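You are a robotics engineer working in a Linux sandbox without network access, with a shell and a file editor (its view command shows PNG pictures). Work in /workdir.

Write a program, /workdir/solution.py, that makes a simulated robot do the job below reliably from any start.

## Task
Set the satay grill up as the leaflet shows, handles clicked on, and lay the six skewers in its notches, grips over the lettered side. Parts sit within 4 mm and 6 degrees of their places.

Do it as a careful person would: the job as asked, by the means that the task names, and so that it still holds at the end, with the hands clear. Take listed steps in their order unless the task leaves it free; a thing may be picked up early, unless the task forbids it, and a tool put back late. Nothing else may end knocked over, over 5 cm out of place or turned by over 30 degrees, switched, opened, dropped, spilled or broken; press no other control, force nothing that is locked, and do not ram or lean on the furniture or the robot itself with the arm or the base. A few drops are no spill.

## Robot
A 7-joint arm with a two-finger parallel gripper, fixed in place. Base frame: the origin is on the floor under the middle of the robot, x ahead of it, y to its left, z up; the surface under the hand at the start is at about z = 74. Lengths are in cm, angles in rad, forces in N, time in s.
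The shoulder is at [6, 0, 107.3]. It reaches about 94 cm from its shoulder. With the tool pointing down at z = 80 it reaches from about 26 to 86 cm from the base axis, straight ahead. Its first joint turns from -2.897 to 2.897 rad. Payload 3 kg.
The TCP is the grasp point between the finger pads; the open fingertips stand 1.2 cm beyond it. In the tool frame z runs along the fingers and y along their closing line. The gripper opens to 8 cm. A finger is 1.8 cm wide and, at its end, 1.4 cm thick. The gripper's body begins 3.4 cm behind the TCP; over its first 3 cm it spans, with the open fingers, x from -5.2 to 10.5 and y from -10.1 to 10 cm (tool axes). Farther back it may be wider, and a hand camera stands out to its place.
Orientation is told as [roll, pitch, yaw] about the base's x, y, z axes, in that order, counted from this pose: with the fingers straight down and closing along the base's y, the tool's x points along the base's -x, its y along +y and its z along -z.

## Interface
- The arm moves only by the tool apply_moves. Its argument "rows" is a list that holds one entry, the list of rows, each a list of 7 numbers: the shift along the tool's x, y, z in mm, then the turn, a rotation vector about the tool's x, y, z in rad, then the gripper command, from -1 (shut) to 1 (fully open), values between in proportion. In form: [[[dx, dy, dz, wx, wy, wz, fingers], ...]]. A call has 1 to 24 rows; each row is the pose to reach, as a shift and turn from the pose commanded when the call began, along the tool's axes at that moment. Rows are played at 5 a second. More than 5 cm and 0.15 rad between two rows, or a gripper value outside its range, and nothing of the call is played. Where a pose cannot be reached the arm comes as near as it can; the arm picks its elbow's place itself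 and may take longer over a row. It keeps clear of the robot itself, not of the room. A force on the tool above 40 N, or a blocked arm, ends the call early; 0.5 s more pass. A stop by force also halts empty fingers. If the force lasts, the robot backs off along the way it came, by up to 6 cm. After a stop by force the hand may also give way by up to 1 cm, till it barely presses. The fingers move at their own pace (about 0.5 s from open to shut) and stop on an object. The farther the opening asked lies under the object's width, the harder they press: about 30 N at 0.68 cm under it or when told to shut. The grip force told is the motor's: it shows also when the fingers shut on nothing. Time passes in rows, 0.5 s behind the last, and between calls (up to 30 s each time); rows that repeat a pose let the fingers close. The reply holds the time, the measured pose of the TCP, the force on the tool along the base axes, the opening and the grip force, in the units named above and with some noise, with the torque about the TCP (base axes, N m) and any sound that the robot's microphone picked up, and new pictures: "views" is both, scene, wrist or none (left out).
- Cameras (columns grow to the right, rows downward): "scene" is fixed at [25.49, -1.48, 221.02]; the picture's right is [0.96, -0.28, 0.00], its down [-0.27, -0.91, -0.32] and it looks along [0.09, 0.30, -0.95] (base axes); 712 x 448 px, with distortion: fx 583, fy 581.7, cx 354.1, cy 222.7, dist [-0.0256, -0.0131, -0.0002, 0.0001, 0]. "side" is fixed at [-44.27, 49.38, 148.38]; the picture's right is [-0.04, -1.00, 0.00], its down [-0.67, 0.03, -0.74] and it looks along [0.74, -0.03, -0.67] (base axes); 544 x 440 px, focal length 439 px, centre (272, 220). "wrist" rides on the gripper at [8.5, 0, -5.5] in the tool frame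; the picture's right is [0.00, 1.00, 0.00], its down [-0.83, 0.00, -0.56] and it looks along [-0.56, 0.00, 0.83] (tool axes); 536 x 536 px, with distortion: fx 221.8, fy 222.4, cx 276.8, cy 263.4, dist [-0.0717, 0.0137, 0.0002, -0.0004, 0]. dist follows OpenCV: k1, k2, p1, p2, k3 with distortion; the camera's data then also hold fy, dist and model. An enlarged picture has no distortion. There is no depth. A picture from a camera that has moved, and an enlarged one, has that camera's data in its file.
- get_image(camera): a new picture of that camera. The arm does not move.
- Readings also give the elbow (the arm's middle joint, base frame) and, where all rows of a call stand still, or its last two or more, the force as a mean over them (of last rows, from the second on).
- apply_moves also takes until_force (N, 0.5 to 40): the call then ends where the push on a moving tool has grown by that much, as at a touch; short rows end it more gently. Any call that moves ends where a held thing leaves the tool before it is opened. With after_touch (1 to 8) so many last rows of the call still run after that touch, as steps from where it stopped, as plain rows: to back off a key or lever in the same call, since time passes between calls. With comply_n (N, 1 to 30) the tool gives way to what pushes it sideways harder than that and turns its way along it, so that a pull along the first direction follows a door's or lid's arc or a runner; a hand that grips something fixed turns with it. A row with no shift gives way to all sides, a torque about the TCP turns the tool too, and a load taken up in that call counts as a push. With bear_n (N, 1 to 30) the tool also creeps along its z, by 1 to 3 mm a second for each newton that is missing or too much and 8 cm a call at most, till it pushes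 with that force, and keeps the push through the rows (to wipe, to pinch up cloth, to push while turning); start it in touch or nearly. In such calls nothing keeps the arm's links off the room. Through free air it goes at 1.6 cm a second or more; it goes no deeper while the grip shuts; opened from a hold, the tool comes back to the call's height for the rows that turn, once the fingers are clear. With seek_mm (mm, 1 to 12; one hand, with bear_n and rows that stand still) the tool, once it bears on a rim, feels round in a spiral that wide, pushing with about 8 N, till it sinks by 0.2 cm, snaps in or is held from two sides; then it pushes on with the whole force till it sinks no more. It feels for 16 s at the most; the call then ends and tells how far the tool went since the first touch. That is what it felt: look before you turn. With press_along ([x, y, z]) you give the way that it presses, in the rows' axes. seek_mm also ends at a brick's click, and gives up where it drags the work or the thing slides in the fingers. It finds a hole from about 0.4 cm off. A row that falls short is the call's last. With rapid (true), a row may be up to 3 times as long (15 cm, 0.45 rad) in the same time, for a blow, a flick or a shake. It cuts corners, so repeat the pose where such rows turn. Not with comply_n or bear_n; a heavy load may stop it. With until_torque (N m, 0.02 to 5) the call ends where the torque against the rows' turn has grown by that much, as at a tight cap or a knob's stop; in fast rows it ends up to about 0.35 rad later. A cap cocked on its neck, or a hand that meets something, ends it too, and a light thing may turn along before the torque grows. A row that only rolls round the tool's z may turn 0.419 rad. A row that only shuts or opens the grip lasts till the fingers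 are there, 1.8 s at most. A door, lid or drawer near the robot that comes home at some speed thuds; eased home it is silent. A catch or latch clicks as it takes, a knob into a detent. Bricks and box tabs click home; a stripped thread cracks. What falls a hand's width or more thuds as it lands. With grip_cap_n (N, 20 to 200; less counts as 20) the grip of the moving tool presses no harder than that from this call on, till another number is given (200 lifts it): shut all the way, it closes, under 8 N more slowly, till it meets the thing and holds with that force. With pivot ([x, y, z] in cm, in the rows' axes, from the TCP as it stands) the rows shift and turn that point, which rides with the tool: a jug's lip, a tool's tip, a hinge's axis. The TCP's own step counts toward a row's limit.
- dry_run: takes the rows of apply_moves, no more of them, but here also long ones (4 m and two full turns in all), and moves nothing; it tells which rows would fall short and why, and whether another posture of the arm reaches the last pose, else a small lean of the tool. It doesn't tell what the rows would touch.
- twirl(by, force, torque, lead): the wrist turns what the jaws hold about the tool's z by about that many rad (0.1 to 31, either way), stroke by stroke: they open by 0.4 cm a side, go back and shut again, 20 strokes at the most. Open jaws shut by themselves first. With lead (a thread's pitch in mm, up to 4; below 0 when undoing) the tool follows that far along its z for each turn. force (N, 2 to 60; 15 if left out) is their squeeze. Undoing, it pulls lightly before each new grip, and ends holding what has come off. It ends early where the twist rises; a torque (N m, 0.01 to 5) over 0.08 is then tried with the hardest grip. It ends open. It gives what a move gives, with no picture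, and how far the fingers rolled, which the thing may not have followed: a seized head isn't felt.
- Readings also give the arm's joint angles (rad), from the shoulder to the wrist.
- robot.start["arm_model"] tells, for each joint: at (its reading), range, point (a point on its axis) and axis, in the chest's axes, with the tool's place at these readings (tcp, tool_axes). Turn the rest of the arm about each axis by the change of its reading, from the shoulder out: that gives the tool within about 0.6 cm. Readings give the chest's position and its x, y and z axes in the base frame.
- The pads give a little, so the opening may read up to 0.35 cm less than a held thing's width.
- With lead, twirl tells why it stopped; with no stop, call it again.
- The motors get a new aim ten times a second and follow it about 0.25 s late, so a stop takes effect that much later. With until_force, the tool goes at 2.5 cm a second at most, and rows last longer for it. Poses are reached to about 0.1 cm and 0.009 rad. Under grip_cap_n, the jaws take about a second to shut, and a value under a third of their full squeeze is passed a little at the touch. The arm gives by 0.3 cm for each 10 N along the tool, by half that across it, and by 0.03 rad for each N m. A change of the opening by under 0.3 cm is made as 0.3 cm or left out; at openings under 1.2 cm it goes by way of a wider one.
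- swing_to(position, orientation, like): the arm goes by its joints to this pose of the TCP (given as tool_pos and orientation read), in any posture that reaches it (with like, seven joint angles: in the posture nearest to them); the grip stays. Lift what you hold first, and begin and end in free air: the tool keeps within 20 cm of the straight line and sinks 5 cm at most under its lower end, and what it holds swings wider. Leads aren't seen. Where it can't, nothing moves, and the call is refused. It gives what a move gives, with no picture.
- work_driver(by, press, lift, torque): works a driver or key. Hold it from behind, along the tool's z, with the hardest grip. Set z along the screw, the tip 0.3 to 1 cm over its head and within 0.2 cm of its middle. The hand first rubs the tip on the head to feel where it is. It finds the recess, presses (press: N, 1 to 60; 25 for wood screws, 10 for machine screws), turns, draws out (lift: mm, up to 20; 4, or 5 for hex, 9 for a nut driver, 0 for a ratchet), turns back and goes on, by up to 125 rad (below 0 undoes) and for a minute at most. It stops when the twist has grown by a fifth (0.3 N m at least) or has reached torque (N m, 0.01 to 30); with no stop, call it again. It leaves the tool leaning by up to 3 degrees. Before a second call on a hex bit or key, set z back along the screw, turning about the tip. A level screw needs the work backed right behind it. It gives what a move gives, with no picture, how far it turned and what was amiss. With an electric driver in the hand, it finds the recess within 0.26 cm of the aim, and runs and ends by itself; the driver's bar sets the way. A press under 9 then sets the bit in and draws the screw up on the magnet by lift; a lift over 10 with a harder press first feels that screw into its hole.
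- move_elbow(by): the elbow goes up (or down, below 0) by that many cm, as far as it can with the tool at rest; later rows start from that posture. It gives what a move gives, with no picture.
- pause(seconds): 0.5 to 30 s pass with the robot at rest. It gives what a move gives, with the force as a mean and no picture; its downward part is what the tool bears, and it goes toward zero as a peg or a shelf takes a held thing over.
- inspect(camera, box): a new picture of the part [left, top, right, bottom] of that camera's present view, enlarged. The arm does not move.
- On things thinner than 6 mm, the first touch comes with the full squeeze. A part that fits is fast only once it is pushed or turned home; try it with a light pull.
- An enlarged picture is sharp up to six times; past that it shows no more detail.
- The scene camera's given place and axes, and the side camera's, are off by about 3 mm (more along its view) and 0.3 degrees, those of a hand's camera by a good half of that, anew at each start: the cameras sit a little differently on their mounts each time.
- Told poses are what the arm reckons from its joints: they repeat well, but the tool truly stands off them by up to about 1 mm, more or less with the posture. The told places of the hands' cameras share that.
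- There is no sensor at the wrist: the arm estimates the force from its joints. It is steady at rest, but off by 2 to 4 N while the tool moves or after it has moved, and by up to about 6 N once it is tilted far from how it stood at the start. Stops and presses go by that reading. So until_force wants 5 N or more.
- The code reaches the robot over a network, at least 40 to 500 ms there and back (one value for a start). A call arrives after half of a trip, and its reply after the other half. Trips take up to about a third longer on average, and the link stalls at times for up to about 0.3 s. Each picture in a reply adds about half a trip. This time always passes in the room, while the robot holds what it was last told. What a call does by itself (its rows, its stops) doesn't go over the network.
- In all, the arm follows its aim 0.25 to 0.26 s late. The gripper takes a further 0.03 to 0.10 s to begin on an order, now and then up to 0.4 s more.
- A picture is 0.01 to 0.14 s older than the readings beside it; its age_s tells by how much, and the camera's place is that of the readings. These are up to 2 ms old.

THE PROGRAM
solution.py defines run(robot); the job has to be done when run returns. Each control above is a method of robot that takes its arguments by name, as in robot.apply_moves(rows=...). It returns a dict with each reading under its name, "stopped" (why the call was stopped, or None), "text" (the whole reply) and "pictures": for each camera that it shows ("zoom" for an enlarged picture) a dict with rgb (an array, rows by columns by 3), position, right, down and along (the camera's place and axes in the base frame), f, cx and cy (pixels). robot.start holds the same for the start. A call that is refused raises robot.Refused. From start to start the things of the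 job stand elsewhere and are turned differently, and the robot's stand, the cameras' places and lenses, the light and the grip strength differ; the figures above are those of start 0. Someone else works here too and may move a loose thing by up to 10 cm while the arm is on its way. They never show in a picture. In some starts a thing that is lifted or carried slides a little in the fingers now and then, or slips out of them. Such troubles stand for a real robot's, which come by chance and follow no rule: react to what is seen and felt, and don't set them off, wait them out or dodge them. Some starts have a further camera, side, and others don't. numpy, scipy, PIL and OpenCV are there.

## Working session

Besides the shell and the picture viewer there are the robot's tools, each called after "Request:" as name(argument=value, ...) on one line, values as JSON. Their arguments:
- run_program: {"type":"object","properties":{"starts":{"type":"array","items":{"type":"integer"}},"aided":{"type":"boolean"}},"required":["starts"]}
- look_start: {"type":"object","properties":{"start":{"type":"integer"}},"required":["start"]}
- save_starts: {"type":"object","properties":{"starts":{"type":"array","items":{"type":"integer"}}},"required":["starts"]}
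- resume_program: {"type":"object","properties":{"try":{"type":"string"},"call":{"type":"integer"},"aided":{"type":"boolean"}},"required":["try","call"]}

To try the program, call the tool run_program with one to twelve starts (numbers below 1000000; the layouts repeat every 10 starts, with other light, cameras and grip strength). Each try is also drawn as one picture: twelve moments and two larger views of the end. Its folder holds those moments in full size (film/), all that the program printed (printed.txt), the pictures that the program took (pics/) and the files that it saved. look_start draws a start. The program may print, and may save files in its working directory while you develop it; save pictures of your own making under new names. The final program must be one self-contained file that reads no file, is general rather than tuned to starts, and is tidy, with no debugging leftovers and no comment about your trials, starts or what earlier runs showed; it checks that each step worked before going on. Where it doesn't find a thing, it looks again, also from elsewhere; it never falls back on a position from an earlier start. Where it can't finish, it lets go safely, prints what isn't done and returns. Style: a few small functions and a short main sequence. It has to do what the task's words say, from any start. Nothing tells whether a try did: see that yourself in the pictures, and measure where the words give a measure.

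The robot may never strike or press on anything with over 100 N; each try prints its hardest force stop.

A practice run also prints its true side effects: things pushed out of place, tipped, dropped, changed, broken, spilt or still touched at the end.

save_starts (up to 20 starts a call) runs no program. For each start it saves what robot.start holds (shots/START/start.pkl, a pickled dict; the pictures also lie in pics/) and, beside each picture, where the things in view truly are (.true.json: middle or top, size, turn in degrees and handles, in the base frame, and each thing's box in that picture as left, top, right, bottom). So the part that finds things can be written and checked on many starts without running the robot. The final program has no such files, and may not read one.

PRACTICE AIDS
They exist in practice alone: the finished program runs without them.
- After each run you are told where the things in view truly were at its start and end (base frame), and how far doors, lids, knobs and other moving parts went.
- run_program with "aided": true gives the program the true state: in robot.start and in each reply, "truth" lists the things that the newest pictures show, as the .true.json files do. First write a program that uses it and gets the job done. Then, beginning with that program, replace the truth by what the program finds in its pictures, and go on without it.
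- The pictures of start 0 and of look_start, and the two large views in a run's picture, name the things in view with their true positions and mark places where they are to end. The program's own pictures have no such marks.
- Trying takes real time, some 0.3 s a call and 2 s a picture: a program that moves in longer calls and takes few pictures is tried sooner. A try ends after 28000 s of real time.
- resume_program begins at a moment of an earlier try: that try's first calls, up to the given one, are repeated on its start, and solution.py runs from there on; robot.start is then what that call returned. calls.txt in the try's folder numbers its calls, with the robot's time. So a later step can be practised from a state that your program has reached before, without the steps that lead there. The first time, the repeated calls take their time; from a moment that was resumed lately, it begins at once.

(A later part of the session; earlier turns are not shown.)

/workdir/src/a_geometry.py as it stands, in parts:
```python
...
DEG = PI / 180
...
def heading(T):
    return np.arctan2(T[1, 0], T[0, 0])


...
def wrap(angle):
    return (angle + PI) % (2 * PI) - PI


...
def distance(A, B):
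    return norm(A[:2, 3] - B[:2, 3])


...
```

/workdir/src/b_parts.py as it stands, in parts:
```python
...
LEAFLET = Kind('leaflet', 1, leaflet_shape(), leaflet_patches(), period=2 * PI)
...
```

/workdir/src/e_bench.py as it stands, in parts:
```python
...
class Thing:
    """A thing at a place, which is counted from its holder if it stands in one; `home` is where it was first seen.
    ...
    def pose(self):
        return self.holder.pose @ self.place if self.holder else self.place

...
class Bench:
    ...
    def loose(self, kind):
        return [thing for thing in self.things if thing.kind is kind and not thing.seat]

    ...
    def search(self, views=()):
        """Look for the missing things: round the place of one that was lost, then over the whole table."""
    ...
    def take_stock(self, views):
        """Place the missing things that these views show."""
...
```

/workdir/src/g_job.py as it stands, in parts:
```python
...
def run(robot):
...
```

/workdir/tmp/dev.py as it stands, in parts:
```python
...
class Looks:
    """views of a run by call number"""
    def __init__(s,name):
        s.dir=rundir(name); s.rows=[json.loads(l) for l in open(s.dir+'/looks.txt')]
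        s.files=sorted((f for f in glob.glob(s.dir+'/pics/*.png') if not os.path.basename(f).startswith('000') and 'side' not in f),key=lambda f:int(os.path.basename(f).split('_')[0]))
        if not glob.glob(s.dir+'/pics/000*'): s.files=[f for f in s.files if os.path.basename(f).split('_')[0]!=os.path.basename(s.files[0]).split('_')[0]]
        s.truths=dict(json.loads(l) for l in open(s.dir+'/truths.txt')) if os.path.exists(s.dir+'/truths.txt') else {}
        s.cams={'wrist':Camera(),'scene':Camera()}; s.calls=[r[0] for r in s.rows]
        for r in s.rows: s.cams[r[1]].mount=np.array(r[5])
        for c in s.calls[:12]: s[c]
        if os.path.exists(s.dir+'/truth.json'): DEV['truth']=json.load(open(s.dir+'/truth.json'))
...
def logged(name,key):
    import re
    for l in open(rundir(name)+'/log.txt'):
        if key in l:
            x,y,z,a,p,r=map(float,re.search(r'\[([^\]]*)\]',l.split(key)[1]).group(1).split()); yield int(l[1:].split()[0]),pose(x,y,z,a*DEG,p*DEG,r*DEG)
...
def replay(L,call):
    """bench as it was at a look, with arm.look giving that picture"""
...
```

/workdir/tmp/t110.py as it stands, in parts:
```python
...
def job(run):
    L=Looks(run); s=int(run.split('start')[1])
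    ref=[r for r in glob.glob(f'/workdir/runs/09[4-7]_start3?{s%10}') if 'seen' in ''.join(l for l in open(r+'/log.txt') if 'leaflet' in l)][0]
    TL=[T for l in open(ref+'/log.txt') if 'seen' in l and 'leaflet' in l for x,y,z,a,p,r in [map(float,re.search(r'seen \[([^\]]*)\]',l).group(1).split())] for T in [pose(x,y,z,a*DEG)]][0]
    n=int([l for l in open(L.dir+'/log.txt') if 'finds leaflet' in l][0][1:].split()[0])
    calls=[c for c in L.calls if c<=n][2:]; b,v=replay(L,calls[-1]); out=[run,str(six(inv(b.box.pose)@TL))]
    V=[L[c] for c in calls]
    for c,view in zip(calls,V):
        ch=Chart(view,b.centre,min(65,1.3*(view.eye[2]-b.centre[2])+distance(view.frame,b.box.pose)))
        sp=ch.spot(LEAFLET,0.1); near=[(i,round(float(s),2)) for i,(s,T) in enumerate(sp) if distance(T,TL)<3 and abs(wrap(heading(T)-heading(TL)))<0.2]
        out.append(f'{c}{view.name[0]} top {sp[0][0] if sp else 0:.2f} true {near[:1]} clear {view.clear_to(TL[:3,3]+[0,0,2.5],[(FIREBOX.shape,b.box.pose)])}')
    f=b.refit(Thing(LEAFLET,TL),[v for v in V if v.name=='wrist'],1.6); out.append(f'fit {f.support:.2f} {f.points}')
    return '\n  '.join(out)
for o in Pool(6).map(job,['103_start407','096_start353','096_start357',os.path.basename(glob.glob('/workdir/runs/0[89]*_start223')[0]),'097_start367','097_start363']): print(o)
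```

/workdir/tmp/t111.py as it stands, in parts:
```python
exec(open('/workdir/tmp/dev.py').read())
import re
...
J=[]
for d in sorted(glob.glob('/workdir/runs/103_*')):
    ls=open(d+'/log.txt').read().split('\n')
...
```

```bash
cd /workdir; cat src/e_bench.py
```

```text
# ---------------------------------------------------------------- what stands where

# How far a pose may be off, along and about the thing's own axes.
FIRM = [0.1, 0.1, 0.03, 0.005, 0.005, 0.01]
SLID = [0.5, 0.1, 0.6, 0.02, 0.1, 0.015]
FLAT = [1, 1, 0.03, 0.005, 0.005, 0.1]
PROPPED = [1, 1, 0.15, 0.005, 0.02, 0.1]
ASKEW = [1, 1, 1, 0.2, 0.15, 0.1]

# How far a held part may tilt between the fingers.
SAG = 13 * DEG


@dataclass(eq=False)
class Thing:
    """A thing at a place, which is counted from its holder if it stands in one; `home` is where it was first seen.

    It is `confirmed` when it was missed and then found at that same place, so that it is merely hard to see from close by.
    """
    kind: Kind
    place: np.ndarray = None
    holder: 'Thing' = None
    seat: Seat = None
    home: np.ndarray = None
    was_lost: bool = False
    confirmed: bool = False

    @property
    def pose(self):
        return self.holder.pose @ self.place if self.holder else self.place

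    def put(self, T, holder=None, seat=None):
        self.place, self.holder, self.seat = inv(holder.pose) @ T if holder else T, holder, seat

    @property
    def grip_point(self):
        """The middle of the top of the piece that it is held by."""
        return apply(self.pose, [self.kind.hold.along[0], 0, self.kind.hold.top])


class Ground:
    """The height of the table and of the things on it, cell by cell, leaving out what hangs higher than `ceiling`."""
    CELL, CELLS = 0.2, 800

    def __init__(self, centre, things, ceiling=np.inf):
        self.origin = centre[:2] - self.CELL * self.CELLS / 2
        self.tops = {0: np.full((self.CELLS,) * 2, centre[2], np.float32)}
        for thing in things:
            for solid, planes in zip(thing.kind.shape.solids, thing.kind.shape.planes):
                corners = apply(thing.pose, solid.corners)
                if corners[:, 2].min() < centre[2] + ceiling:
                    self.stamp(corners, planes @ inv(thing.pose))

    def cells(self, points):
        return np.clip(np.round((points[..., :2] - self.origin) / self.CELL).astype(int), 0, self.CELLS - 1)

    def stamp(self, corners, planes):
        low, high = self.cells(corners.min(axis=0) - 0.5), self.cells(corners.max(axis=0) + 0.5)
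        x, y = (self.origin[i] + self.CELL * np.arange(low[i], high[i]) for i in (0, 1))
        top, bottom = np.inf, -np.inf
        for nx, ny, nz, offset in planes:
            z = (0.08 * np.hypot(nx, ny) - offset - nx * x[:, None] - ny * y) / (nz or 1e-9)
            top, bottom = (np.minimum(top, z), bottom) if nz >= 0 else (top, np.maximum(bottom, z))
        patch = self.tops[0][low[0]:high[0], low[1]:high[1]]
        patch[:] = np.where((top >= bottom) & (top > patch), top, patch)

    def height(self, points, berth=0):
        """The greatest height within `berth` of each point; a berth below zero pares the things down instead."""
        if berth not in self.tops:
            disc = cv2.getStructuringElement(cv2.MORPH_ELLIPSE, (2 * round(abs(berth) / self.CELL) + 1,) * 2)
            self.tops[berth] = (cv2.dilate if berth > 0 else cv2.erode)(self.tops[0], disc)
        return self.tops[berth][tuple(np.moveaxis(self.cells(points), -1, 0))]

    def overlap(self, points, berth):
        """How far the points would have to rise to be clear."""
        return (self.height(points, berth) - points[:, 2]).max(initial=-np.inf)


class Bench:
    """The arm, and what it knows about the things before it."""

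    def __init__(self, robot):
        self.arm = Arm(robot)
        self.box, self.things, self.table = Thing(FIREBOX), [], []
        self.missing = [Thing(kind) for kind in (LEAFLET, BOARD, STAND, GRATE, HANDLE, LOG, SHRIMP, VEGETABLE)
                        for _ in range(kind.count)]
        self.held = self.grip = self.taken_from = None
        self.bumps = []
        self.centre = np.array([*self.arm.tool[:2, 3], TABLE])

    def loose(self, kind):
        return [thing for thing in self.things if thing.kind is kind and not thing.seat]

    def empty(self, seats):
        return [seat for seat in seats if all(thing.seat is not seat for thing in self.things)]

    def forget(self, thing):
        """Mark a thing as one that has to be looked for."""
        thing.put(thing.pose)
        thing.was_lost = True
        self.things.remove(thing)
        self.missing.append(thing)

    def enter(self, thing, T):
        """Mark a missing thing as found; the stand brings its rails, and a part may have dropped into its slot or its seat."""
        thing.confirmed = thing.was_lost and distance(T, thing.pose) < 0.8
        thing.put(T)
        self.missing.remove(thing)
        self.things.append(thing)
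        if thing.home is None:
            thing.home, rails = T, [Thing(RAIL, slot, thing) for slot in STAND_SLOTS if thing.kind is STAND]
            self.things += rails
            self.table += [corner[:2] for new in (thing, *rails) for corner in apply(new.pose, new.kind.shape.solids[0].corners)]
        for stand, slot in itertools.product(self.loose(STAND), STAND_SLOTS) if thing.kind is RAIL else ():
            x, y, z = apply(inv(stand.pose @ slot), T[:3, 3])
            if max(abs(y), abs(z)) < 0.8:
                thing.put(stand.pose @ slot @ pose(x), stand)
        for seat in self.empty(SEATS) if thing.kind is not HANDLE else ():
            for goal in seat.goals:
                if seat.kind is thing.kind and is_near(T, self.box.pose @ goal, seat.play):
                    thing.put(self.box.pose @ goal, self.box, seat)

    def over_box(self, T):
        return (np.abs(apply(inv(self.box.pose), T[:3, 3])[:2]) < [PEG_X + 1, WIDTH]).all()

    def overhang(self, point):
        """How far a point lies outside the stretch of table that the things stood on when first seen."""
        return (ConvexHull(self.table).equations @ [*point, 1]).max()

    def ground(self, *without, ceiling=np.inf):
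        return Ground(self.centre, [thing for thing in self.things if thing not in (self.held, *without)], ceiling)

    def neighbours(self, thing):
        """Shapes and poses of what may hide a thing's edges."""
        rails = [(RAIL.shape, thing.pose @ slot) for slot in STAND_SLOTS if thing.kind is STAND and thing not in self.things]
        return rails + [(other.kind.shape, other.pose) for other in self.things if other is not thing
                        and other.kind not in (LEAFLET, BOARD) and distance(other.pose, thing.pose) < 35]

    def is_free(self, T, opening, ground, berth=0.2):
        """Whether the arm reaches a pose, with the fingers, the hand and the wrist clear."""
        if not self.arm.reaches(T):
            return False
        skin = hand_shape(round(opening, 1)).skin
        fingers, body = apply(T, skin[skin[:, 2] > -3.3]), apply(T, skin[(skin[:, 2] <= -3.3) & (skin[:, 2] > -11)])
        body = np.vstack([body, self.arm.wrist(T) + WRIST_BALL])
        return ground.overlap(fingers, berth) < 0.2 and ground.overlap(body, 0.8) < -0.3

    def safe_height(self, T, opening, ground):
        """How high the tool has to pass over a pose to clear everything, also if the held part sags in the fingers."""
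        load = apply(inv(self.grip), self.held.kind.shape.skin) if self.held else np.zeros((0, 3))
        sagged = load + np.outer(SAG * np.abs(load[:, 0]), [0, 0, 1])
        cloud = np.vstack([apply(T, hand_shape(round(opening, 1)).skin), apply(T, load), self.arm.wrist(T) + WRIST_BALL])
        return T[2, 3] + max(0, self.centre[2] + 5 - cloud[:, 2].min(), 1.5 + ground.overlap(cloud, 2.0),
                             0.5 + ground.overlap(apply(T, sagged), 2.0))

    def travel(self, T, opening=8):
        """Go to a pose: straight up, round the shoulder no higher than is needed, and straight down.

        Empty fingers take the given opening once they are up.
        """
        arm, ground = self.arm, self.ground()
        opening = arm.asked_opening if self.held else opening
        path = arm.arc(arm.tool, T)
        z = ndimage.maximum_filter1d([self.safe_height(P, max(arm.opening, opening), ground) for P in path], 3)
        z = np.minimum(np.maximum.accumulate(z), np.maximum.accumulate(z[::-1])[::-1])
        path = [shifted(P, z=height - P[2, 3]) for P, height in zip(path, z)]
        legs = [[P for A, B in zip(path, path[1:]) for P in arm.line(A, B, 3.5)]]
        legs = [arm.line(arm.tool, path[0], 2.0)] + legs + [arm.line(path[-1], T, 2.0)]
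        for leg in legs:
            if norm(step_between(arm.tool, leg[-1]) * [1, 1, 1, 15, 15, 15]) > 0.3 and not arm.follow(leg):
                raise Trouble(f'the arm was stopped on its way ({arm.reply["stopped"]})')
            arm.asked_opening = opening

    def straighten(self):
        """Bring a cramped arm back to its usual posture, by a swing high over the table."""
        arm = self.arm
        if arm.is_cramped:
            bearing = arm.polar(self.box.pose)[0]
            T = arm.from_polar(bearing, 45, self.centre[2] + 34)
            try:
                self.travel(T)
            except Trouble:  # a joint at its limit may bar the way
                arm.rise(T[2, 3] - arm.tool[2, 3])
            note('STRAIGHTEN', arm.reply['joint angles'], arm.tool); DEV['calls'] += 1  #DEV
            if arm.tool[2, 3] > self.centre[2] + 24:
                arm.command(arm.robot.swing_to, position=T[:3, 3].tolist(), orientation=[0, 0, bearing],
                            like=[bearing, 0, 0, 2.3, 0, 1.1, 0])

    def look_from(self, T):
        self.travel(T)
        return self.arm.look()

    # ------------------------------------------------------------ finding the firebox

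    def find_box(self):
        """Spot the firebox, from other places if need be, and measure it; returns the views taken."""
        arm = self.arm
        bearing, _, z = arm.polar(arm.tool)[:3]
        for turn in (0, -0.7, 0.7, -1.3, 1.3, 0.1):
            if turn:
                self.travel(arm.from_polar(np.clip(bearing + turn, -1.8, 1.8), 45, max(z, TABLE + 34)))
            spots = [spot for name in ('scene', 'wrist') for spot in Chart(arm.look(name), self.centre, 70).spot(FIREBOX, 0.75)]
            if spots:
                self.box.put(max(spots, key=lambda spot: spot[0])[1])
                self.things, self.centre = [self.box], self.box.pose[:3, 3].copy()
                if views := self.measure_box():
                    return views
        raise Trouble('the firebox was not found')

    def measure_box(self):
        """Fit the firebox and the hand camera's mount together; returns the views taken, or None if that fails."""
        arm, box = self.arm, self.box
        bearing = arm.polar(box.pose)[0]
        views = [self.look_from(tool_at(*self.centre + [0, 0, height], bearing + twist) @ pose(9))
                 for twist, height in ((-1.5, 26), (0, 20), (1.5, 26), (3.1, 21))]
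        spots = Chart(views[0], self.centre, 30).spot(FIREBOX)[:1]
        fits = [fit(FIREBOX.shape, T, views, [2, 2, 0.1, 1e-4, 1e-4, 0.1], 1.6) for T in [box.pose, *(T for _, T in spots)]]
        found = max(fits, key=lambda found: found.support)
        note('rough box', found, FIREBOX)  #DEV
        box.put(max((found.pose, found.pose @ pose(yaw=PI)), key=lambda T: lettering(T, views)))
        if not (found.good(0.25) and (rim := self.feel_rim())):
            return None
        found = fit(FIREBOX.shape, pose(*box.pose[:2, 3], rim - RIM, heading(box.pose)), views,
                    [1, 1, 0.01, 1e-4, 1e-4, 0.1], 0.8, mount_slack=[0.2] * 3 + [0.004] * 3)
        note('box', found, FIREBOX, six(arm.cameras['wrist'].mount))  #DEV
        box.put(found.pose)
        self.centre = box.pose[:3, 3].copy()
        return views

    def feel_rim(self):
        """The height of the rim, by a light touch; None if it is not felt."""
        arm = self.arm
        rims = apply(self.box.pose, [[0, side * (WIDTH - WALL / 2), RIM] for side in SIDES])
        rim = max(rims, key=lambda point: norm(point[:2]))
        self.travel(tips_at(*rim + [0, 0, 1.0], heading(arm.tool @ DOWN)), 0)
        arm.rise(-2.0, 0.1, until_force=6)
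        return arm.tool[2, 3] - FINGERTIP if arm.reply['stopped'] else None

    def view_box(self, twist=0.0):
        """Look down into the firebox and bring its place up to date, hunting for it if it has been moved."""
        arm, box = self.arm, self.box
        yaw = min((heading(box.pose) + side * PI / 2 for side in SIDES), key=lambda yaw: abs(wrap(yaw - arm.polar(box.pose)[0])))
        view = self.look_from(tool_at(*box.pose[:3, 3] + [0, 0, RIM + 13], yaw + twist))
        if self.held:
            self.held.put(arm.tool @ inv(self.grip))
        if not self.refit_box(view):
            found = best_fit(fit(FIREBOX.shape, T, [view], [2, 2, 0.01, 1e-4, 1e-4, 0.1], 2.0)
                             for T in scatter(box.pose, 7, 0.3))
            note('HUNTED box', found, FIREBOX)  #DEV
            if not found.good(0.3):
                raise Trouble('the firebox is not where it was')
            box.put(found.pose)
        return view

    def refit_box(self, view):
        """Trim the firebox's place; returns False if the view shows that it is not there."""
        found = fit(FIREBOX.shape, self.box.pose, [view], [0.2, 0.2, 0.03, 1e-4, 1e-4, 0.005], 0.5, self.neighbours(self.box))
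        note('refit box', found, FIREBOX)  #DEV
        if found.good(0.4, 60):
            self.box.put(found.pose)
        return found.support >= 0.5 or found.points < 60

    def refit_load(self):
        """See how the held part sits in the fingers, and where the firebox is."""
        thing = self.held
        if not self.arm.grips(thing.kind.hold.width):
            raise Trouble(f'the {thing.kind.name} has slipped')
        view = self.arm.look()
        thing.put(self.arm.tool @ inv(self.grip))
        found = fit_sparingly(thing.kind.shape, thing.pose, [view], [(FIRM, 0.3), (SLID, 1.2)], self.neighbours(thing))
        note('load', found, thing.kind, 'moved', inv(thing.pose) @ found.pose)  #DEV
        if found.good(0.4):
            thing.put(found.pose)
            self.grip = inv(found.pose) @ self.arm.tool
        return self.refit_box(view)

    # ------------------------------------------------------------ finding the loose things

    def search(self, views=()):
        """Look for the missing things: round the place of one that was lost, then over the whole table."""
        arm = self.arm
        for lost in [thing for thing in self.missing if thing.place is not None][:1]:
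            self.rummage(lost)
        for turns, radius, height in (((-0.55, 0.55), 52, 36), ((-1.0, 0, 1.0), 46, 30)):
            if not any(views or thing.kind.hold for thing in self.missing):
                break
            views, bearings = list(views), arm.polar(self.box.pose)[0] + np.array(turns)
            for bearing in min(bearings, bearings[::-1], key=lambda order: abs(order[0] - arm.polar(arm.tool)[0])):
                views += [self.look_from(arm.from_polar(bearing, radius, self.centre[2] + height)), arm.look('scene')]
            self.take_stock(views)

    def viewpoints(self, T):
        """Three poses from which the hand's camera looks at a place from different sides."""
        bearing, radius = self.arm.polar(T)[:2]
        ground = self.ground()
        poses = [self.arm.from_polar(bearing, np.clip(radius, 32, 60), self.centre[2] + 22, twist) @ pose(4)
                 for twist in np.linspace(-1.3, 2.5, 9)]
        poses = [T for T in poses if self.is_free(T, 8, ground)]
        return poses[::max((len(poses) - 1) // 2, 1)]

    def take_stock(self, views):
        """Place the missing things that these views show."""
        charts = [Chart(view, self.centre, min(65, 1.3 * (view.eye[2] - self.centre[2]) + distance(view.frame, self.box.pose)))
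                  for view in views]
        close = [view for view in views if view.camera is self.arm.cameras['wrist']]
        for kind in dict.fromkeys(thing.kind for thing in self.missing):
            spots = sorted((spot for chart in charts for spot in self.sightings(kind, chart)), key=lambda spot: -spot[0])
            finds = [(score, self.refit(Thing(kind, self.at_rest(kind, T)), close, 1.6))
                     for score, T in apart(spots)[:20 if kind is LEAFLET else kind.count + 5] if not self.taken(kind, T)]
            note('finds', kind, [(round(score, 2), round(found.support, 2), found.points) for score, found in finds])  #DEV
            for score, found in sorted(finds, key=lambda find: -find[0] - find[1].support):
                wanted = [thing for thing in self.missing if thing.kind is kind]
                if wanted and found.good(max(0.4, 1.15 - score), 90) and not self.taken(kind, found.pose):
                    self.enter(wanted[0], found.pose)
                    note('seen', found, kind)  #DEV

    def rummage(self, thing):
        """Hunt for a lost thing round its last place; a rail may stand or lie, and may have gone along with its stand."""
        is_rail, finds = thing.kind in RAILS, []
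        for place in [thing.pose] + [stand.pose for stand in self.loose(STAND) if is_rail]:
            views = [self.look_from(T) for T in self.viewpoints(place)]
            self.take_stock(views)
            if thing not in self.missing or not views:
                return
            for stand in self.loose(STAND):
                if (found := self.refit(stand, views, 1.5)).good(0.7, 60):
                    stand.put(found.pose)
            finds += [(best_fit(self.hunt(kind, level(place), views, self.neighbours(thing))), kind, views)
                      for kind in (RAILS if is_rail else [thing.kind])]
            for f, k, _ in finds[-1 - is_rail:]: note('RUMMAGED', f, k)  #DEV
            found, kind, views = max(finds, key=lambda find: find[0].support)
            if found.good(0.8, 100):
                break
        if found.good(0.65, 100):
            thing.kind = kind
            resting = self.refit(thing, views, 1.0, self.at_rest(kind, found.pose))
            note('resting', resting, kind)  #DEV
            self.enter(thing, resting.pose if resting.support > found.support - 0.1 else found.pose)

    def hunt(self, kind, around, views, others):
        """Fits on top of whatever lies round a place; then the best of them again, shifted lengthwise or turned about.

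        A skewer is first looked for by its colours, as it may lean on something.
        """
        high, low, shape, tried = self.ground(), self.ground(ceiling=FLOOR - 0.1), kind.shape, []

        def fit_at(T):
            found = fit(shape, T, views, ASKEW, 2.0, others)
            sunk = apply(found.pose, shape.skin)[:, 2].min() < self.centre[2] - 0.4
            tried.append(replace(found, support=0.0) if sunk or self.taken(kind, found.pose) else found)
            return tried[-1]

        def fit_on_top(T):
            return fit_at(shifted(T, z=(high if self.over_box(T) else low).overlap(apply(T, shape.skin), 0)))

        if kind.rest:
            spots = apart(spot_leaning(kind, [*around[:2, 3], self.centre[2]], views))
            yield from map(fit_at, [T for _, T in spots if not self.taken(kind, T)][:12])
        yield from map(fit_on_top, scatter(around, 5, 0.6))
        for found in sorted(tried, key=Fit.merit)[-5:]:
            yield from (fit_on_top(level(found.pose) @ pose(x, yaw=yaw)) for x in np.arange(-9, 10, 1.5) for yaw in (0, PI))
        best = max(tried, key=Fit.merit)
        yield from (fit_at(best.pose @ pose(notches * NOTCH_STEP)) for notches in (-2, -1, 1, 2))

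    def taken(self, kind, T, but=None):
        """Whether a thing of that shape is known to lie there already; a rail is told by its row of teeth."""
        for rail in (thing for thing in self.things if kind in RAILS and thing.kind is RAIL and thing is not but):
            if np.abs(apply(inv(rail.pose) @ T, TEETH[kind]) - TEETH[RAIL])[:, 1:].max() < 1:
                return True
        offsets = [inv(thing.pose) @ T for thing in self.things
                   if thing is not but and (thing.kind is kind or {thing.kind, kind} == {SHRIMP, VEGETABLE})]
        length, width, _ = kind.shape.corners.max(axis=0)
        return any(abs(D[0, 3]) < length and abs(D[1, 3]) < min(width + 0.8, 2.2)
                   and abs(np.sin(PI * heading(D) / kind.period)) < 0.3 for D in offsets)

    def sightings(self, kind, chart):
        """Spots that are neither behind the firebox or leaflet nor under the robot; the leaflet faces both."""
        screens = [(thing.kind.shape, thing.pose) for thing in self.things
                   if thing.kind in (FIREBOX, LEAFLET) and thing.kind is not kind]
        spots = chart.spot(kind, 0.2 if kind is LEAFLET else 0.3) if kind.patches else []
        if kind is LEAFLET:
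            spots = [(score, T) for score, T in spots if apply(inv(T), self.centre)[1] < -WIDTH
                     and unit(apply(inv(T), self.arm.shoulder)[:2])[1] < -0.5]
        return [(score, T) for score, T in spots
                if self.arm.polar(T)[1] > 20 and chart.view.clear_to(T[:3, 3] + [0, 0, 2.5], screens)]

    def at_rest(self, kind, T):
        """A thing at a spot; a skewer's food and its grip each lie on the table or on the board."""
        T = pose(*T[:2, 3], self.centre[2] + kind.rest, heading(T))
        for board in self.loose(BOARD) if kind.rest else ():
            ends = apply(inv(board.pose) @ T, [[-1.5, 0, 0], [kind.hold.along[0], 0, 0]])
            food, grip = BOARD_SIZE[2] * (np.abs(ends[:, :2]) < BOARD_SIZE[:2]).all(axis=1)
            T = shifted(T, z=food) @ pose(pitch=max(grip - food - 0.2, 0) / -kind.hold.along[0])
        return T

    def refit(self, thing, views, reach, guess=None):
        """Fit a thing near its place or a guess; with several views a part may also turn out to lie askew."""
        trials = [(PROPPED if thing.kind.rest else FLAT, reach)] + [(ASKEW, 2.0)] * bool(len(views) > 1 and thing.kind.hold)
        return fit_sparingly(thing.kind.shape, thing.pose if guess is None else guess, views, trials, self.neighbours(thing))

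    def likely_fits(self, thing, view):
        """Fits of a thing at its place, then at spots nearby that look like it and hold no other of its kind."""
        yield self.refit(thing, [view], 1.0)
        for _, T in self.sightings(thing.kind, Chart(view, [*thing.pose[:2, 3], self.centre[2]], 26))[:3]:
            T = T @ pose(yaw=thing.kind.period * round(wrap(heading(thing.pose) - heading(T)) / thing.kind.period))
            unmoved = distance(T, thing.pose) < 2 and abs(wrap(heading(T) - heading(thing.pose))) < 0.1
            if distance(T, thing.pose) < 14 and not (thing.was_lost and unmoved):
                found = self.refit(thing, [view], 1.0, self.at_rest(thing.kind, T))
                if not any(self.taken(thing.kind, place, thing) for place in (T, found.pose)):
                    yield found

    def locate(self, thing, view):
        """Find a thing in a close view; if it is not at its place or near it, it is missed from now on."""
        if thing.holder:
            self.locate(thing.holder, view)
        found = best_fit(self.likely_fits(thing, view), 40)
        note('locate', found, thing.kind)  #DEV
        if found.good(0.5):
            thing.put(found.pose, thing.holder)
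        elif not thing.confirmed:
            self.forget(thing)
            raise Trouble(f'the {thing.kind.name} is not where it was')


def is_near(A, B, play, angle=4 * DEG):
    error = step_between(B, A)
    note('sits', error[:3], error[3:] / DEG)  #DEV
    return norm(error[:2]) < play and abs(error[2]) < 0.7 and norm(error[3:]) < angle


def scatter(T, spread, turn, count=250):
    """Poses strewn ever wider round one."""
    throws = np.random.default_rng(0).normal(size=(count, 3)) * [spread, spread, turn] * np.linspace(0, 1, count)[:, None] ** 0.5
    return [T @ pose(x, y, 0, yaw) for x, y, yaw in throws]


def best_fit(fits, enough=300):
    """The first convincing one of many fits, else the best."""
    tried = []
    for found in fits:
        if found.good(0.84, enough / 2):
            return found
        tried.append(found)
    return max(tried, key=lambda found: found.merit(enough))


def apart(spots):
    """The spots, less those that lie on an earlier one."""
    return [(score, T) for i, (score, T) in enumerate(spots) if all(distance(T, U) > 2 for _, U in spots[:i])]


def lettering(box, views):
    """How much print there is on the firebox's -y wall."""
    view = min(views, key=lambda view: apply(inv(box), view.eye)[1])
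    x, z = np.meshgrid(np.arange(-10, 10, 0.1), np.arange(3.2, 8.8, 0.2))
    light = view.colours(apply(box, np.stack([x, np.full_like(x, -WIDTH), z], -1)))[..., 0]
    return np.std(light - ndimage.uniform_filter1d(light, 30, axis=1))


def hole_contrast(handle, view, side):
    """How dark the places of the two peg holes are on a side of a handle, or on its top (side 0)."""
    x, y = np.meshgrid(np.arange(-3.6, 3.6, 0.1), np.arange(-0.5, 0.6, 0.1))
    face = handle @ pose(z=1.15, roll=-side * PI / 2) @ pose(z=1.15)
    light = view.colours(apply(face, np.stack([x, y, 0 * x], -1)))[..., 0]
    darkness = np.median(light, axis=1, keepdims=True) - light
    return min(darkness[np.abs(x - end * PEG_Y) < 0.5].max() for end in SIDES)
```

```bash
cd /workdir; cat src/g_job.py
```

```text
# ---------------------------------------------------------------- handling

def approach(bench, plan):
    """Bring the hand just over the planned spot; returns whether the thing is still where the plan took it to be."""
    arm, thing, planned = bench.arm, plan.thing, plan.tool
    bench.travel(shifted(planned, z=9), max(plan.opening, 4.0))
    for height in (3.5, 1.0):
        bench.locate(thing, arm.look())
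        if distance(plan.tool, planned) > 1:
            return False
        if not bench.is_free(shifted(plan.tool, z=0.2), plan.opening - 0.2, bench.ground(thing), 0):
            return False
        arm.asked_opening = plan.opening if height < 2 else arm.asked_opening
        arm.move(shifted(plan.tool, z=max(height, thing.kind.hold.top - thing.kind.hold.tips + 0.6)))
    thing.confirmed = False
    return True


def lower(arm, T, pace=0.4):
    """Go down to a pose until something is felt; returns how far short of it the tool stopped."""
    arm.move(T, pace, until_force=8)
    return arm.tool[2, 3] - T[2, 3]


def pinch(bench, plan):
    arm, hold = bench.arm, plan.thing.kind.hold
    arm.settle(shifted(plan.tool, z=arm.tool[2, 3] - plan.tool[2, 3]))
    short = lower(arm, plan.tool)
    if short > 0.4:
        bench.bumps.append(arm.tool)
        raise Trouble(f'the fingers met something beside the {plan.thing.kind.name}')
    arm.set_opening(hold.shut, grip_cap_n=hold.force)
    note('pinch', plan.thing.kind, short, arm.opening, arm.reply['finger_force'])  #DEV
    if not arm.grips(hold.width):
        arm.set_opening(plan.opening)
        raise Trouble(f'the {plan.thing.kind.name} was not caught')


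def slide(bench, plan):
    """Draw a thing along the table."""
    arm = bench.arm
    if plan.opening:
        pinch(bench, plan)
    elif lower(arm, shifted(plan.tool, z=-0.8), 0.2) < 0.1:
        raise Trouble(f'the {plan.thing.kind.name} was not felt')
    else:
        arm.rise(-0.15)
    start = arm.tool
    arm.move(shifted(turned(start, plan.turn), *plan.shift), 0.5, until_force=15)
    plan.thing.put(shifted(plan.thing.pose, *(arm.tool - start)[:2, 3]))
    if plan.opening:
        arm.set_opening(plan.opening)
    arm.rise(4)


def pick(bench, plan):
    thing = plan.thing
    pinch(bench, plan)
    bench.held, bench.grip = thing, shifted(plan.grip, z=bench.arm.tool[2, 3] - plan.tool[2, 3])
    shift = way_out(bench, thing)
    bench.taken_from, bench.bumps = (shifted(thing.pose, *shift), thing.holder), []
    thing.put(thing.pose)
    if shift.any():
        note('DRAW OUT', shift)  #DEV
        bench.arm.rise(1)
        bench.arm.move(shifted(bench.arm.tool, *shift, 1), 0.5, until_force=12)


def let_go(bench, T, holder=None, seat=None):
    """Open the fingers on the held part, which then lies at T, and draw them out."""
    arm, hold = bench.arm, bench.held.kind.hold
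    bench.held.put(T, holder, seat)
    bench.held = None
    arm.set_opening(hold.width + hold.release)
    arm.rise(hold.top - hold.tips + 1, 1.0)


def set_down(bench, T, holder=None):
    bench.travel(shifted(T @ bench.grip, z=3))
    bench.arm.settle(shifted(T @ bench.grip, z=3))
    lower(bench.arm, T @ bench.grip)
    let_go(bench, T, holder)


def free_hand(bench):
    """Put a part that is still held back where it was taken from; one that has slipped is missed from now on."""
    arm, thing = bench.arm, bench.held
    if thing and arm.grips(thing.kind.hold.width):
        bench.straighten()
        set_down(bench, *bench.taken_from)
    elif thing:
        thing.put(arm.tool @ inv(bench.grip))
        bench.forget(thing)
        bench.held = None
        arm.rise(5, 1.0)


def lay(bench, seat, goal):
    """Lower the held part into its seat, and let go once it is seen to be there."""
    arm, thing = bench.arm, bench.held

    def at(offset):
        return bench.box.pose @ goal @ offset @ bench.grip

    entry = max(RIM + 0.8 - goal[2, 3], 1.5)
    bench.travel(at(pose(z=entry + 1.5)))
    if not bench.refit_load():
        bench.view_box()
        bench.travel(at(pose(z=entry + 1.5)))
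    for nudge in ((0, 0), (0, 0.12), (0, -0.12)):
        arm.move(at(pose(z=entry)))
        bench.refit_load()
        for offset in seat.way or [pose(z=entry)]:
            arm.settle(at(pose(*nudge) @ offset))
        short = lower(arm, at(pose(*nudge, seat.drop)))
        bench.refit_load()
        note('lowered', short)  #DEV
        if short < 0.7 and is_near(thing.pose, bench.box.pose @ goal @ pose(z=seat.drop), 0.35):
            if seat.drop > 1:
                arm.settle(at(pose(z=seat.drop + max(short, 0))))
            return let_go(bench, bench.box.pose @ goal, bench.box, seat)
        arm.rise(entry - seat.drop - short, 1.0)
    raise Trouble(f'the {thing.kind.name} does not go into its place')


def press_home(bench, handle, force):
    """Press a handle down its pegs with shut fingers, unless it is felt to sit on top of them; returns whether it clicked."""
    arm = bench.arm
    home = tool_at(*handle.grip_point + [0, 0, FINGERTIP], heading(arm.tool @ DOWN))
    arm.set_opening(0)
    arm.move(shifted(home, z=1.8), 1.0)
    if lower(arm, shifted(home, z=0.6), 0.3) < 0.3:
        arm.move(shifted(home, z=-1.2), 0.2, until_force=force)
    clicked = arm.heard('snap')
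    note('press', clicked, arm.tool[2, 3] - home[2, 3], arm.reply['force'])  #DEV
    arm.rise(3, 1.0)
    return clicked


def draw_over_pegs(bench, handle, overshoot):
    """Look whether a handle sits on top of its pegs, and if so draw the hole that is further off over its peg."""
    arm, goal, seat, yaw = bench.arm, handle.pose, handle.seat, heading(bench.arm.tool @ DOWN)
    views = [bench.look_from(T) for T in bench.viewpoints(goal)]
    found = fit(HANDLE.shape, shifted(goal, z=PEG_TOP - TAB), views, ASKEW, 1.5, bench.neighbours(handle))
    note('ON PEGS', found, HANDLE, 'off', inv(goal) @ found.pose)  #DEV
    if not found.good(0.6):
        return False
    shifts = {x: ((goal - found.pose) @ [x, 0, 0, 1])[:2] for x in (-PEG_Y, PEG_Y)}
    x = max(shifts, key=lambda x: norm(shifts[x]))
    tool = tips_at(*apply(found.pose, [x, 0, HANDLE.hold.top]), yaw)
    bench.travel(shifted(tool, z=0.8), 0)
    arm.settle(shifted(tool, z=0.8))
    slide(bench, Plan(handle, inv(goal) @ tool, 0.0, shift=shifts[x] + overshoot * unit(shifts[x])))
    handle.put(goal, bench.box, seat)
    return True


def click_on(bench, handle):
    if press_home(bench, handle, 32):
        return
    for force, overshoot in ((36, 0.3), (36, 0.8), (38, 1.3), (38, 1.8), (38, 1.8), (38, 2.2)):
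        if not draw_over_pegs(bench, handle, overshoot):
            break
        if press_home(bench, handle, force):
            return
    bench.forget(handle)
    raise Trouble('a handle does not click on')


def tip_over(bench, handle, grip, side):
    """Roll a handle a quarter turn towards a side, by bearing on that edge with one open finger and drawing it outwards."""
    arm, opening = bench.arm, 5.4
    edge = handle.pose @ pose(0, side * (0.5 - opening / 2), 1.1) @ grip
    bench.travel(shifted(edge, z=1), opening)
    arm.settle(shifted(edge, z=1))
    if not 0.2 < lower(arm, shifted(edge, z=-0.7), 0.1) < 1.2:
        raise Trouble('the edge of the handle was not felt')
    note('felt', arm.tool[2, 3] - edge[2, 3], arm.reply['force'])  #DEV
    path = [shifted(arm.tool, *handle.pose[:3, :3] @ [0, side * y, -z])
            for y, z in ((0, 0), (0, 0.35), (1.0, 0.45), (2.0, 0.75))]
    arm.follow([T for A, B in zip(path, path[1:]) for T in arm.line(A, B, 0.15)])


def holes_towards(bench, handle, side):
    """Look at a handle from one side; returns how clearly its holes show on that side or on top."""
    poses = [handle.pose @ tool_at(0, 0, 12, turn - side * PI / 2) @ pose(2) for turn in (0, 0.6, -0.6)]
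    ground = bench.ground()
    view = bench.look_from(max(poses, key=lambda T: bench.is_free(T, 8, ground)))
    bench.locate(handle, view)
    note('holes', side, *(hole_contrast(handle.pose, view, face) for face in (side, 0)))  #DEV
    return max(hole_contrast(handle.pose, view, face) for face in (side, 0))


def set_upright(bench, handle):
    """Put the held handle down in a clear spot, and tip it until no holes show."""
    grip = shifted(bench.grip, x=-bench.grip[0, 3])
    set_down(bench, clear_spot(bench))
    for _ in range(5):
        contrast, side = max((holes_towards(bench, handle, side), side) for side in SIDES)
        if contrast < 0.5:
            handle.was_lost = False
            return
        note('TIP', side)  #DEV
        tip_over(bench, handle, grip, side)
    raise Trouble('a handle does not come upright')


# ---------------------------------------------------------------- the job

def strays(bench, seats):
    """Look the firebox over, twice if in doubt; returns the parts that are off these seats, with their fits."""
    parts, views = [thing for thing in bench.things if thing.seat in seats], []
    for twist, margin in ((0.0, 0.3), (1.3, 0.0)):
        views.append(bench.view_box(twist))
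        fits = {part: bench.refit(part, views, 0.8) for part in parts}
        for part, found in fits.items(): note('review', found, part.kind, 'off', inv(part.pose) @ found.pose)  #DEV
        parts = [part for part, found in fits.items()
                 if not (found.good(part.seat.proof + margin) and is_near(found.pose, part.pose, part.seat.play))]
        if not parts:
            break
    return [(part, fits[part]) for part in parts]


def nudge(bench, part, goal):
    """Shift and turn a part a little, pinched or else pressed where it is furthest off; returns whether that could be done."""
    change, turn, ground = goal - part.pose, wrap(heading(goal) - heading(part.pose)), bench.ground(part)
    ledges = sorted(part.kind.hold.ledges, key=lambda ledge: -norm(change @ [*ledge, 1]))
    plan = (plan_grasp(bench, part, any_way(part.kind), ground)
            or plan_slide(bench, part, [change[:2, 3]], ground, ledges))
    note('NUDGE', part.kind, change[:2, 3], turn / DEG, plan and plan.grip @ DOWN, plan and plan.opening)  #DEV
    if plan and approach(bench, plan):
        slide(bench, replace(plan, shift=(change @ plan.grip)[:2, 3], turn=turn))
        return True
    return False


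def review(bench, seats):
    """Nudge the parts that lie a little off their seats; one that is further off counts as loose again."""
    for _ in range(4):
        if not (wrong := strays(bench, seats)):
            return
        part, found = wrong[0]
        goal, seat = part.pose, part.seat
        part.put(found.pose)
        if not found.good(seat.proof):
            bench.forget(part)
            break
        if not (is_near(found.pose, goal, 2.0, 15 * DEG) and nudge(bench, part, goal)):
            break
        part.put(goal, bench.box, seat)
    raise Trouble(f'a {part.kind.name} is not in its place')


def fetch(bench, kind, ways):
    """Take up a part in one of these ways, sliding it within grasp first if need be; returns its goal."""
    bench.straighten()
    for _ in range(6):
        plan = plan_fetch(bench, kind, ways)
        note('PLAN', plan.thing.kind, plan.thing.pose, 'grip', plan.grip @ DOWN, plan.opening, plan.shift)  #DEV
        if approach(bench, plan):
            if plan.shift is None:
                pick(bench, plan)
                return plan.goal
            slide(bench, plan)
            if plan.thing.kind in RAILS:  # from close by, one notch cannot be told from the next
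                bench.forget(plan.thing)
                bench.search()
    raise Trouble(f'no {kind.name} could be brought within grasp')


def ways_to_straddle(bench, stand):
    """The ways to hold a fallen rail over a side of the stand, which is slid first if the hand has no room there."""
    for _ in range(3):
        seats = [Seat(FALLEN_RAIL, side @ STRADDLE) for side in STAND_SIDES
                 if bench.overhang(apply(stand.pose @ side, [0, -3, 0])[:2]) < 0]
        with suppress(Trouble):
            return ways_in(bench, stand, seats)
        imagined = [Thing(FALLEN_RAIL, seat.place, stand) for seat in seats[:1]]
        plan = plan_clearing(bench, imagined, any_way(FALLEN_RAIL))
        note('MAKE ROOM', plan and plan.shift)  #DEV
        if plan and approach(bench, plan):
            slide(bench, plan)
    raise Trouble('there is no room to stand the fallen rail up')


def fetch_or_turn(bench, kind, ways):
    """Take up a part in one of these ways, after putting it down elsewhere if the hand cannot turn far enough for that."""
    for _ in range(3):
        goal = fetch(bench, kind, ways + any_way(kind))
        if goal is not None:
            return goal
        note('TURN')  #DEV
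        set_down(bench, clear_spot(bench))
    raise Trouble(f'the {kind.name} lies the wrong way round')


def lean_fallen_rail(bench, stand):
    """Grip a fallen rail deeper on the stand's blocks, pin the stand with one finger, and let the rail tip over their edge.

    It then leans caged between the fingers. Returns the place on the table below that edge.
    """
    side = fetch_or_turn(bench, FALLEN_RAIL, ways_to_straddle(bench, stand)) @ inv(STRADDLE)
    arm, slack = bench.arm, FALLEN_RAIL.hold.width + FALLEN_RAIL.hold.release

    def at(y, z):
        return stand.pose @ side @ pose(0, y, z) @ STRADDLE @ bench.grip

    bench.travel(at(1.2, 5))
    bench.refit_load()
    bench.locate(stand, arm.look())
    arm.settle(at(1.2, 3))
    lower(arm, at(1.2, 1.2), 0.2)
    arm.set_opening(slack)
    lower(arm, at(1.2, -0.6), 0.1)
    arm.set_opening(0, grip_cap_n=20)
    arm.rise(0.4)
    arm.settle(at(0, 0.3))
    dev_rails(arm, 'carried'); note('side', side)  #DEV
    lower(arm, at(0, -0.6), 0.1)
    arm.rise(-0.3)
    arm.set_opening(slack)
    dev_rails(arm, 'tipped'); note(arm.reply['force'])  #DEV
    return stand.pose @ side


def fetch_fallen_rail(bench, stand, ways):
    """Push the foot of the leaning rail in by narrowing the fingers, and take it upright in one of the ways; returns its goal."""
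    side, arm = lean_fallen_rail(bench, stand), bench.arm
    grip, goal = min(ways, key=lambda way: swings(bench, arm.tool, *way))
    hand = min((grip, pose(yaw=PI) @ grip), key=lambda G: norm(step_between(side @ G, arm.tool)[3:]))
    arm.set_opening(1.7)
    dev_rails(arm, 'narrowed'); note(arm.reply['force'])  #DEV
    arm.rise(0.5, 0.2)
    arm.move(side @ pose(0, -0.9) @ hand, 0.4)
    dev_rails(arm, 'centred')  #DEV
    arm.set_opening(0, grip_cap_n=RAIL.hold.force)
    dev_rails(arm, 'pinched')  #DEV
    if not arm.grips(RAIL.hold.width):
        raise Trouble('the fallen rail did not come upright')
    bench.held.kind, bench.grip, bench.taken_from = RAIL, grip, (arm.tool @ inv(grip), None)
    note('STOOD UP', arm.opening, arm.reply['finger_force'], bench.grip)  #DEV
    return goal


def fill(bench, seats):
    while empty := bench.empty(seats):
        if bench.loose(RAIL) and any(bench.over_box(rail.pose) for rail in bench.loose(FALLEN_RAIL)):
            fetch(bench, FALLEN_RAIL, any_way(FALLEN_RAIL))
            set_down(bench, clear_spot(bench))
        seat, ways = empty[0], ways_in(bench, bench.box, empty[:1])
        if not bench.loose(seat.kind) and bench.loose(FALLEN_RAIL) and bench.loose(STAND):
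            goal = fetch_fallen_rail(bench, *bench.loose(STAND), ways)
        else:
            goal = fetch(bench, seat.kind, ways)
        part = bench.held
        if part.kind is not HANDLE:
            lay(bench, seat, goal)
            review(bench, seats)
        elif part.was_lost:
            set_upright(bench, part)
        else:
            lay(bench, seat, goal)
            click_on(bench, part)


def return_stand(bench):
    """Slide the rail stand back if it had to be drawn aside."""
    for _ in range(4):
        for stand in bench.loose(STAND):
            if distance(stand.pose, stand.home) < 1.5:
                return
            plan = plan_slide(bench, stand, [(stand.home - stand.pose)[:2, 3]], bench.ground(stand))
            if plan and approach(bench, plan):
                slide(bench, plan)
    raise Trouble('the rail stand is not back in its place')


def insist(bench, step, *arguments):
    """Do a step; after a trouble, free the hand, look for what is missed and begin the step afresh."""
    for tries_left in reversed(range(10)):
        try:
            free_hand(bench)
            bench.straighten()
            bench.search()
            return step(bench, *arguments)
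        except Trouble as trouble:
            note('TROUBLE', trouble)  #DEV
            if not tries_left:
                raise
            print(f'Trying again: {trouble}')


def set_rails(bench):
    """Set the far rail and then the near one; the logs are looked over again if a rail may have fallen on them."""
    insist(bench, fill, sorted(RAIL_SEATS, key=lambda seat: -bench.arm.polar(bench.box.pose @ seat.place)[1]))
    if any(thing.was_lost for thing in bench.things if thing.kind is RAIL):
        insist(bench, review, LOG_SEATS)
        insist(bench, fill, LOG_SEATS)
    with suppress(Trouble):
        return_stand(bench)


def set_up(bench):
    bench.search(bench.find_box())
    for seats in (HANDLE_SEATS, GRATE_SEATS, LOG_SEATS):
        insist(bench, fill, seats)
    set_rails(bench)
    insist(bench, fill, SKEWER_SEATS)
    insist(bench, return_stand)


def run(robot):
    bench = Bench(robot)
    dev_start(robot, bench)  #DEV
    try:
        set_up(bench)
    except Trouble as trouble:
        with suppress(Trouble):
            free_hand(bench)
            bench.arm.rise(5)
        print(f'Stopped: {trouble}. Not in place:', ', '.join(seat.kind.name for seat in bench.empty(SEATS)) or 'no part')
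    dev_end(robot, bench)  #DEV
```

```bash
cd /workdir; nproc; cat > tmp/t112.py <<'EOF'
exec(open('/workdir/tmp/dev.py').read())
import re
from multiprocessing import Pool
LOGS=[]
def note(*a): LOGS.append(a)
def job(run):
    try:
        L=Looks(run); s=int(run.split('start')[1])
        ref=[r for r in glob.glob(f'/workdir/runs/09[4-7]_start3?{s%10}') if 'seen' in ''.join(l for l in open(r+'/log.txt') if 'leaflet' in l)][0]
        TL=[T for l in open(ref+'/log.txt') if 'seen' in l and 'leaflet' in l for x,y,z,a,p,r in [map(float,re.search(r'seen \[([^\]]*)\]',l).group(1).split())] for T in [pose(x,y,z,a*DEG)]][0]
        n=int([l for l in open(L.dir+'/log.txt') if 'finds leaflet' in l][0][1:].split()[0])
        calls=[c for c in L.calls if c<=n][2:]; b,v=replay(L,calls[-1])
        V=[L[c] for c in calls]
        b.things=[b.box]; b.missing=[Thing(LEAFLET)]; del LOGS[:]; t=time.time()
        b.take_stock(V)
        f=[x for x in LOGS if x[0]=='finds'][0][2]
        got=b.loose(LEAFLET)
        return f'{run} n={len(f)} {time.time()-t:.0f}s '+(f'off {distance(got[0].pose,TL):.1f} {wrap(heading(got[0].pose)-heading(TL))/DEG:.0f}' if got else 'MISSED')+' best '+str(sorted([tuple(map(float,x)) for x in f],key=lambda x:-x[0]-x[1])[:2])
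    except Exception as e:
        return f'{run} ERR {e!r}'
R=['103_start407','096_start353','096_start357',os.path.basename(glob.glob('/workdir/runs/0[89]*_start223')[0])]
R+=[os.path.basename(d) for d in sorted(glob.glob('/workdir/runs/103_*')+glob.glob('/workdir/runs/09[4-7]_*')) if os.path.basename(d) not in R and os.path.exists(d+'/looks.txt')]
for o in Pool(8).imap(job,R): print(o,flush=True)
EOF
OMP_NUM_THREADS=1 timeout 560 python tmp/t112.py
```

```text
2
103_start407 n=20 96s off 0.2 -1 best [(0.33, 0.91, 188.0), (0.23, 0.74, 84.0)]
096_start353 n=20 97s off 0.0 -0 best [(0.4, 0.85, 185.0), (0.53, 0.6, 168.0)]
096_start357 n=20 98s off 0.1 -0 best [(0.4, 0.9, 185.0), (0.29, 0.9, 185.0)]
091_start223 n=20 97s off 0.1 -0 best [(0.35, 0.9, 185.0), (0.54, 0.61, 168.0)]
094_start330 n=20 103s off 0.2 -0 best [(0.9, 0.95, 176.0), (0.5, 0.75, 162.0)]
094_start331 n=20 96s off 0.1 -1 best [(0.84, 0.9, 190.0), (0.54, 0.87, 189.0)]
094_start332 n=20 100s off 0.1 0 best [(0.9, 0.89, 175.0), (0.46, 0.67, 163.0)]
094_start333 n=20 97s off 0.2 -0 best [(0.9, 0.87, 183.0), (0.33, 0.92, 178.0)]
094_start334 n=20 83s off 0.2 0 best [(0.9, 0.96, 172.0), (0.51, 0.89, 172.0)]
094_start335 n=20 82s off 0.0 -0 best [(0.88, 0.88, 156.0), (0.41, 0.93, 157.0)]
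094_start336 n=20 85s off 0.3 1 best [(0.85, 0.98, 173.0), (0.45, 0.7, 180.0)]
094_start337 n=20 80s off 0.1 -0 best [(0.85, 0.87, 185.0), (0.45, 0.56, 163.0)]
094_start338 n=20 82s off 0.1 -0 best [(0.88, 0.83, 169.0), (0.42, 0.69, 155.0)]
094_start339 n=20 81s off 0.0 0 best [(0.82, 0.87, 172.0), (0.42, 0.65, 175.0)]
095_start340 n=20 77s off 0.2 -1 best [(0.88, 0.89, 181.0), (0.52, 0.65, 177.0)]
095_start341 n=20 84s off 0.0 -0 best [(0.9, 0.95, 186.0), (0.48, 0.58, 182.0)]
095_start342 n=20 88s off 0.1 -0 best [(0.82, 0.93, 176.0), (0.41, 0.68, 164.0)]
095_start343 n=20 86s off 0.1 -1 best [(0.9, 0.95, 187.0), (0.53, 0.6, 165.0)]
095_start344 n=20 87s off 0.4 1 best [(0.87, 0.83, 171.0), (0.46, 0.6, 148.0)]
095_start345 n=20 89s off 0.1 -0 best [(0.66, 0.9, 156.0), (0.45, 0.62, 159.0)]
095_start346 n=20 90s off 0.0 -0 best [(0.89, 0.86, 178.0), (0.33, 0.75, 174.0)]
095_start347 n=20 88s off 0.0 0 best [(0.89, 0.85, 187.0), (0.45, 0.56, 167.0)]
095_start348 n=20 89s off 0.0 -0 best [(0.73, 0.8, 171.0), (0.54, 0.64, 159.0)]
095_start349 n=20 89s off 0.3 -0 best [(0.88, 0.89, 174.0), (0.47, 0.58, 175.0)]
096_start350 n=20 92s off 0.5 -0 best [(0.48, 0.97, 177.0), (0.44, 0.75, 169.0)]
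096_start351 n=20 90s off 0.1 -0 best [(0.9, 0.86, 186.0), (0.41, 0.53, 182.0)]
096_start352 n=20 94s off 0.0 0 best [(0.88, 0.92, 184.0), (0.54, 0.92, 184.0)]
096_start354 n=20 88s off 0.1 0 best [(0.89, 0.94, 167.0), (0.46, 0.65, 151.0)]
096_start355 n=20 94s off 0.2 1 best [(0.86, 0.95, 158.0), (0.45, 0.64, 159.0)]
096_start356 n=20 92s off 0.3 1 best [(0.89, 0.97, 169.0), (0.48, 0.62, 178.0)]
096_start358 n=20 90s off 0.1 -0 best [(0.85, 0.93, 167.0), (0.41, 0.74, 151.0)]
096_start359 n=20 89s off 0.2 -0 best [(0.84, 0.84, 175.0), (0.39, 0.73, 35.0)]
097_start360 n=20 78s off 0.0 0 best [(0.84, 0.95, 171.0), (0.49, 0.78, 164.0)]
097_start361 n=20 77s off 0.0 0 best [(0.88, 0.96, 186.0), (0.56, 0.69, 157.0)]
097_start362 n=20 75s off 0.2 0 best [(0.88, 0.91, 172.0), (0.36, 0.8, 65.0)]
097_start363 n=20 75s off 0.0 -0 best [(0.58, 0.83, 182.0), (0.51, 0.62, 168.0)]
097_start364 n=20 78s off 0.0 -0 best [(0.88, 0.96, 166.0), (0.44, 0.7, 149.0)]
097_start365 n=20 78s off 0.2 1 best [(0.9, 0.93, 160.0), (0.47, 0.62, 163.0)]
097_start366 n=20 77s off 0.3 1 best [(0.85, 0.89, 170.0), (0.45, 0.89, 170.0)]
097_start367 n=20 76s off 0.1 -1 best [(0.86, 0.92, 187.0), (0.62, 0.61, 171.0)]
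097_start368 n=20 79s off 0.5 -2 best [(0.71, 0.74, 168.0), (0.38, 0.72, 144.0)]
097_start369 n=20 75s off 0.2 -0 best [(0.87, 0.94, 177.0), (0.42, 0.62, 168.0)]
103_start400 n=20 80s off 0.3 -0 best [(0.89, 0.96, 181.0), (0.45, 0.73, 170.0)]
103_start401 n=20 80s off 0.0 -1 best [(0.89, 0.9, 193.0), (0.45, 0.54, 188.0)]
103_start402 n=20 79s off 0.2 -1 best [(0.85, 0.89, 177.0), (0.51, 0.9, 175.0)]
103_start403 n=20 79s off 0.1 -1 best [(0.86, 0.92, 181.0), (0.54, 0.63, 176.0)]
103_start404 n=20 76s off 0.2 1 best [(0.9, 0.91, 168.0), (0.46, 0.68, 153.0)]
103_start405 n=20 76s off 0.0 1 best [(0.85, 0.94, 164.0), (0.46, 0.62, 165.0)]
```

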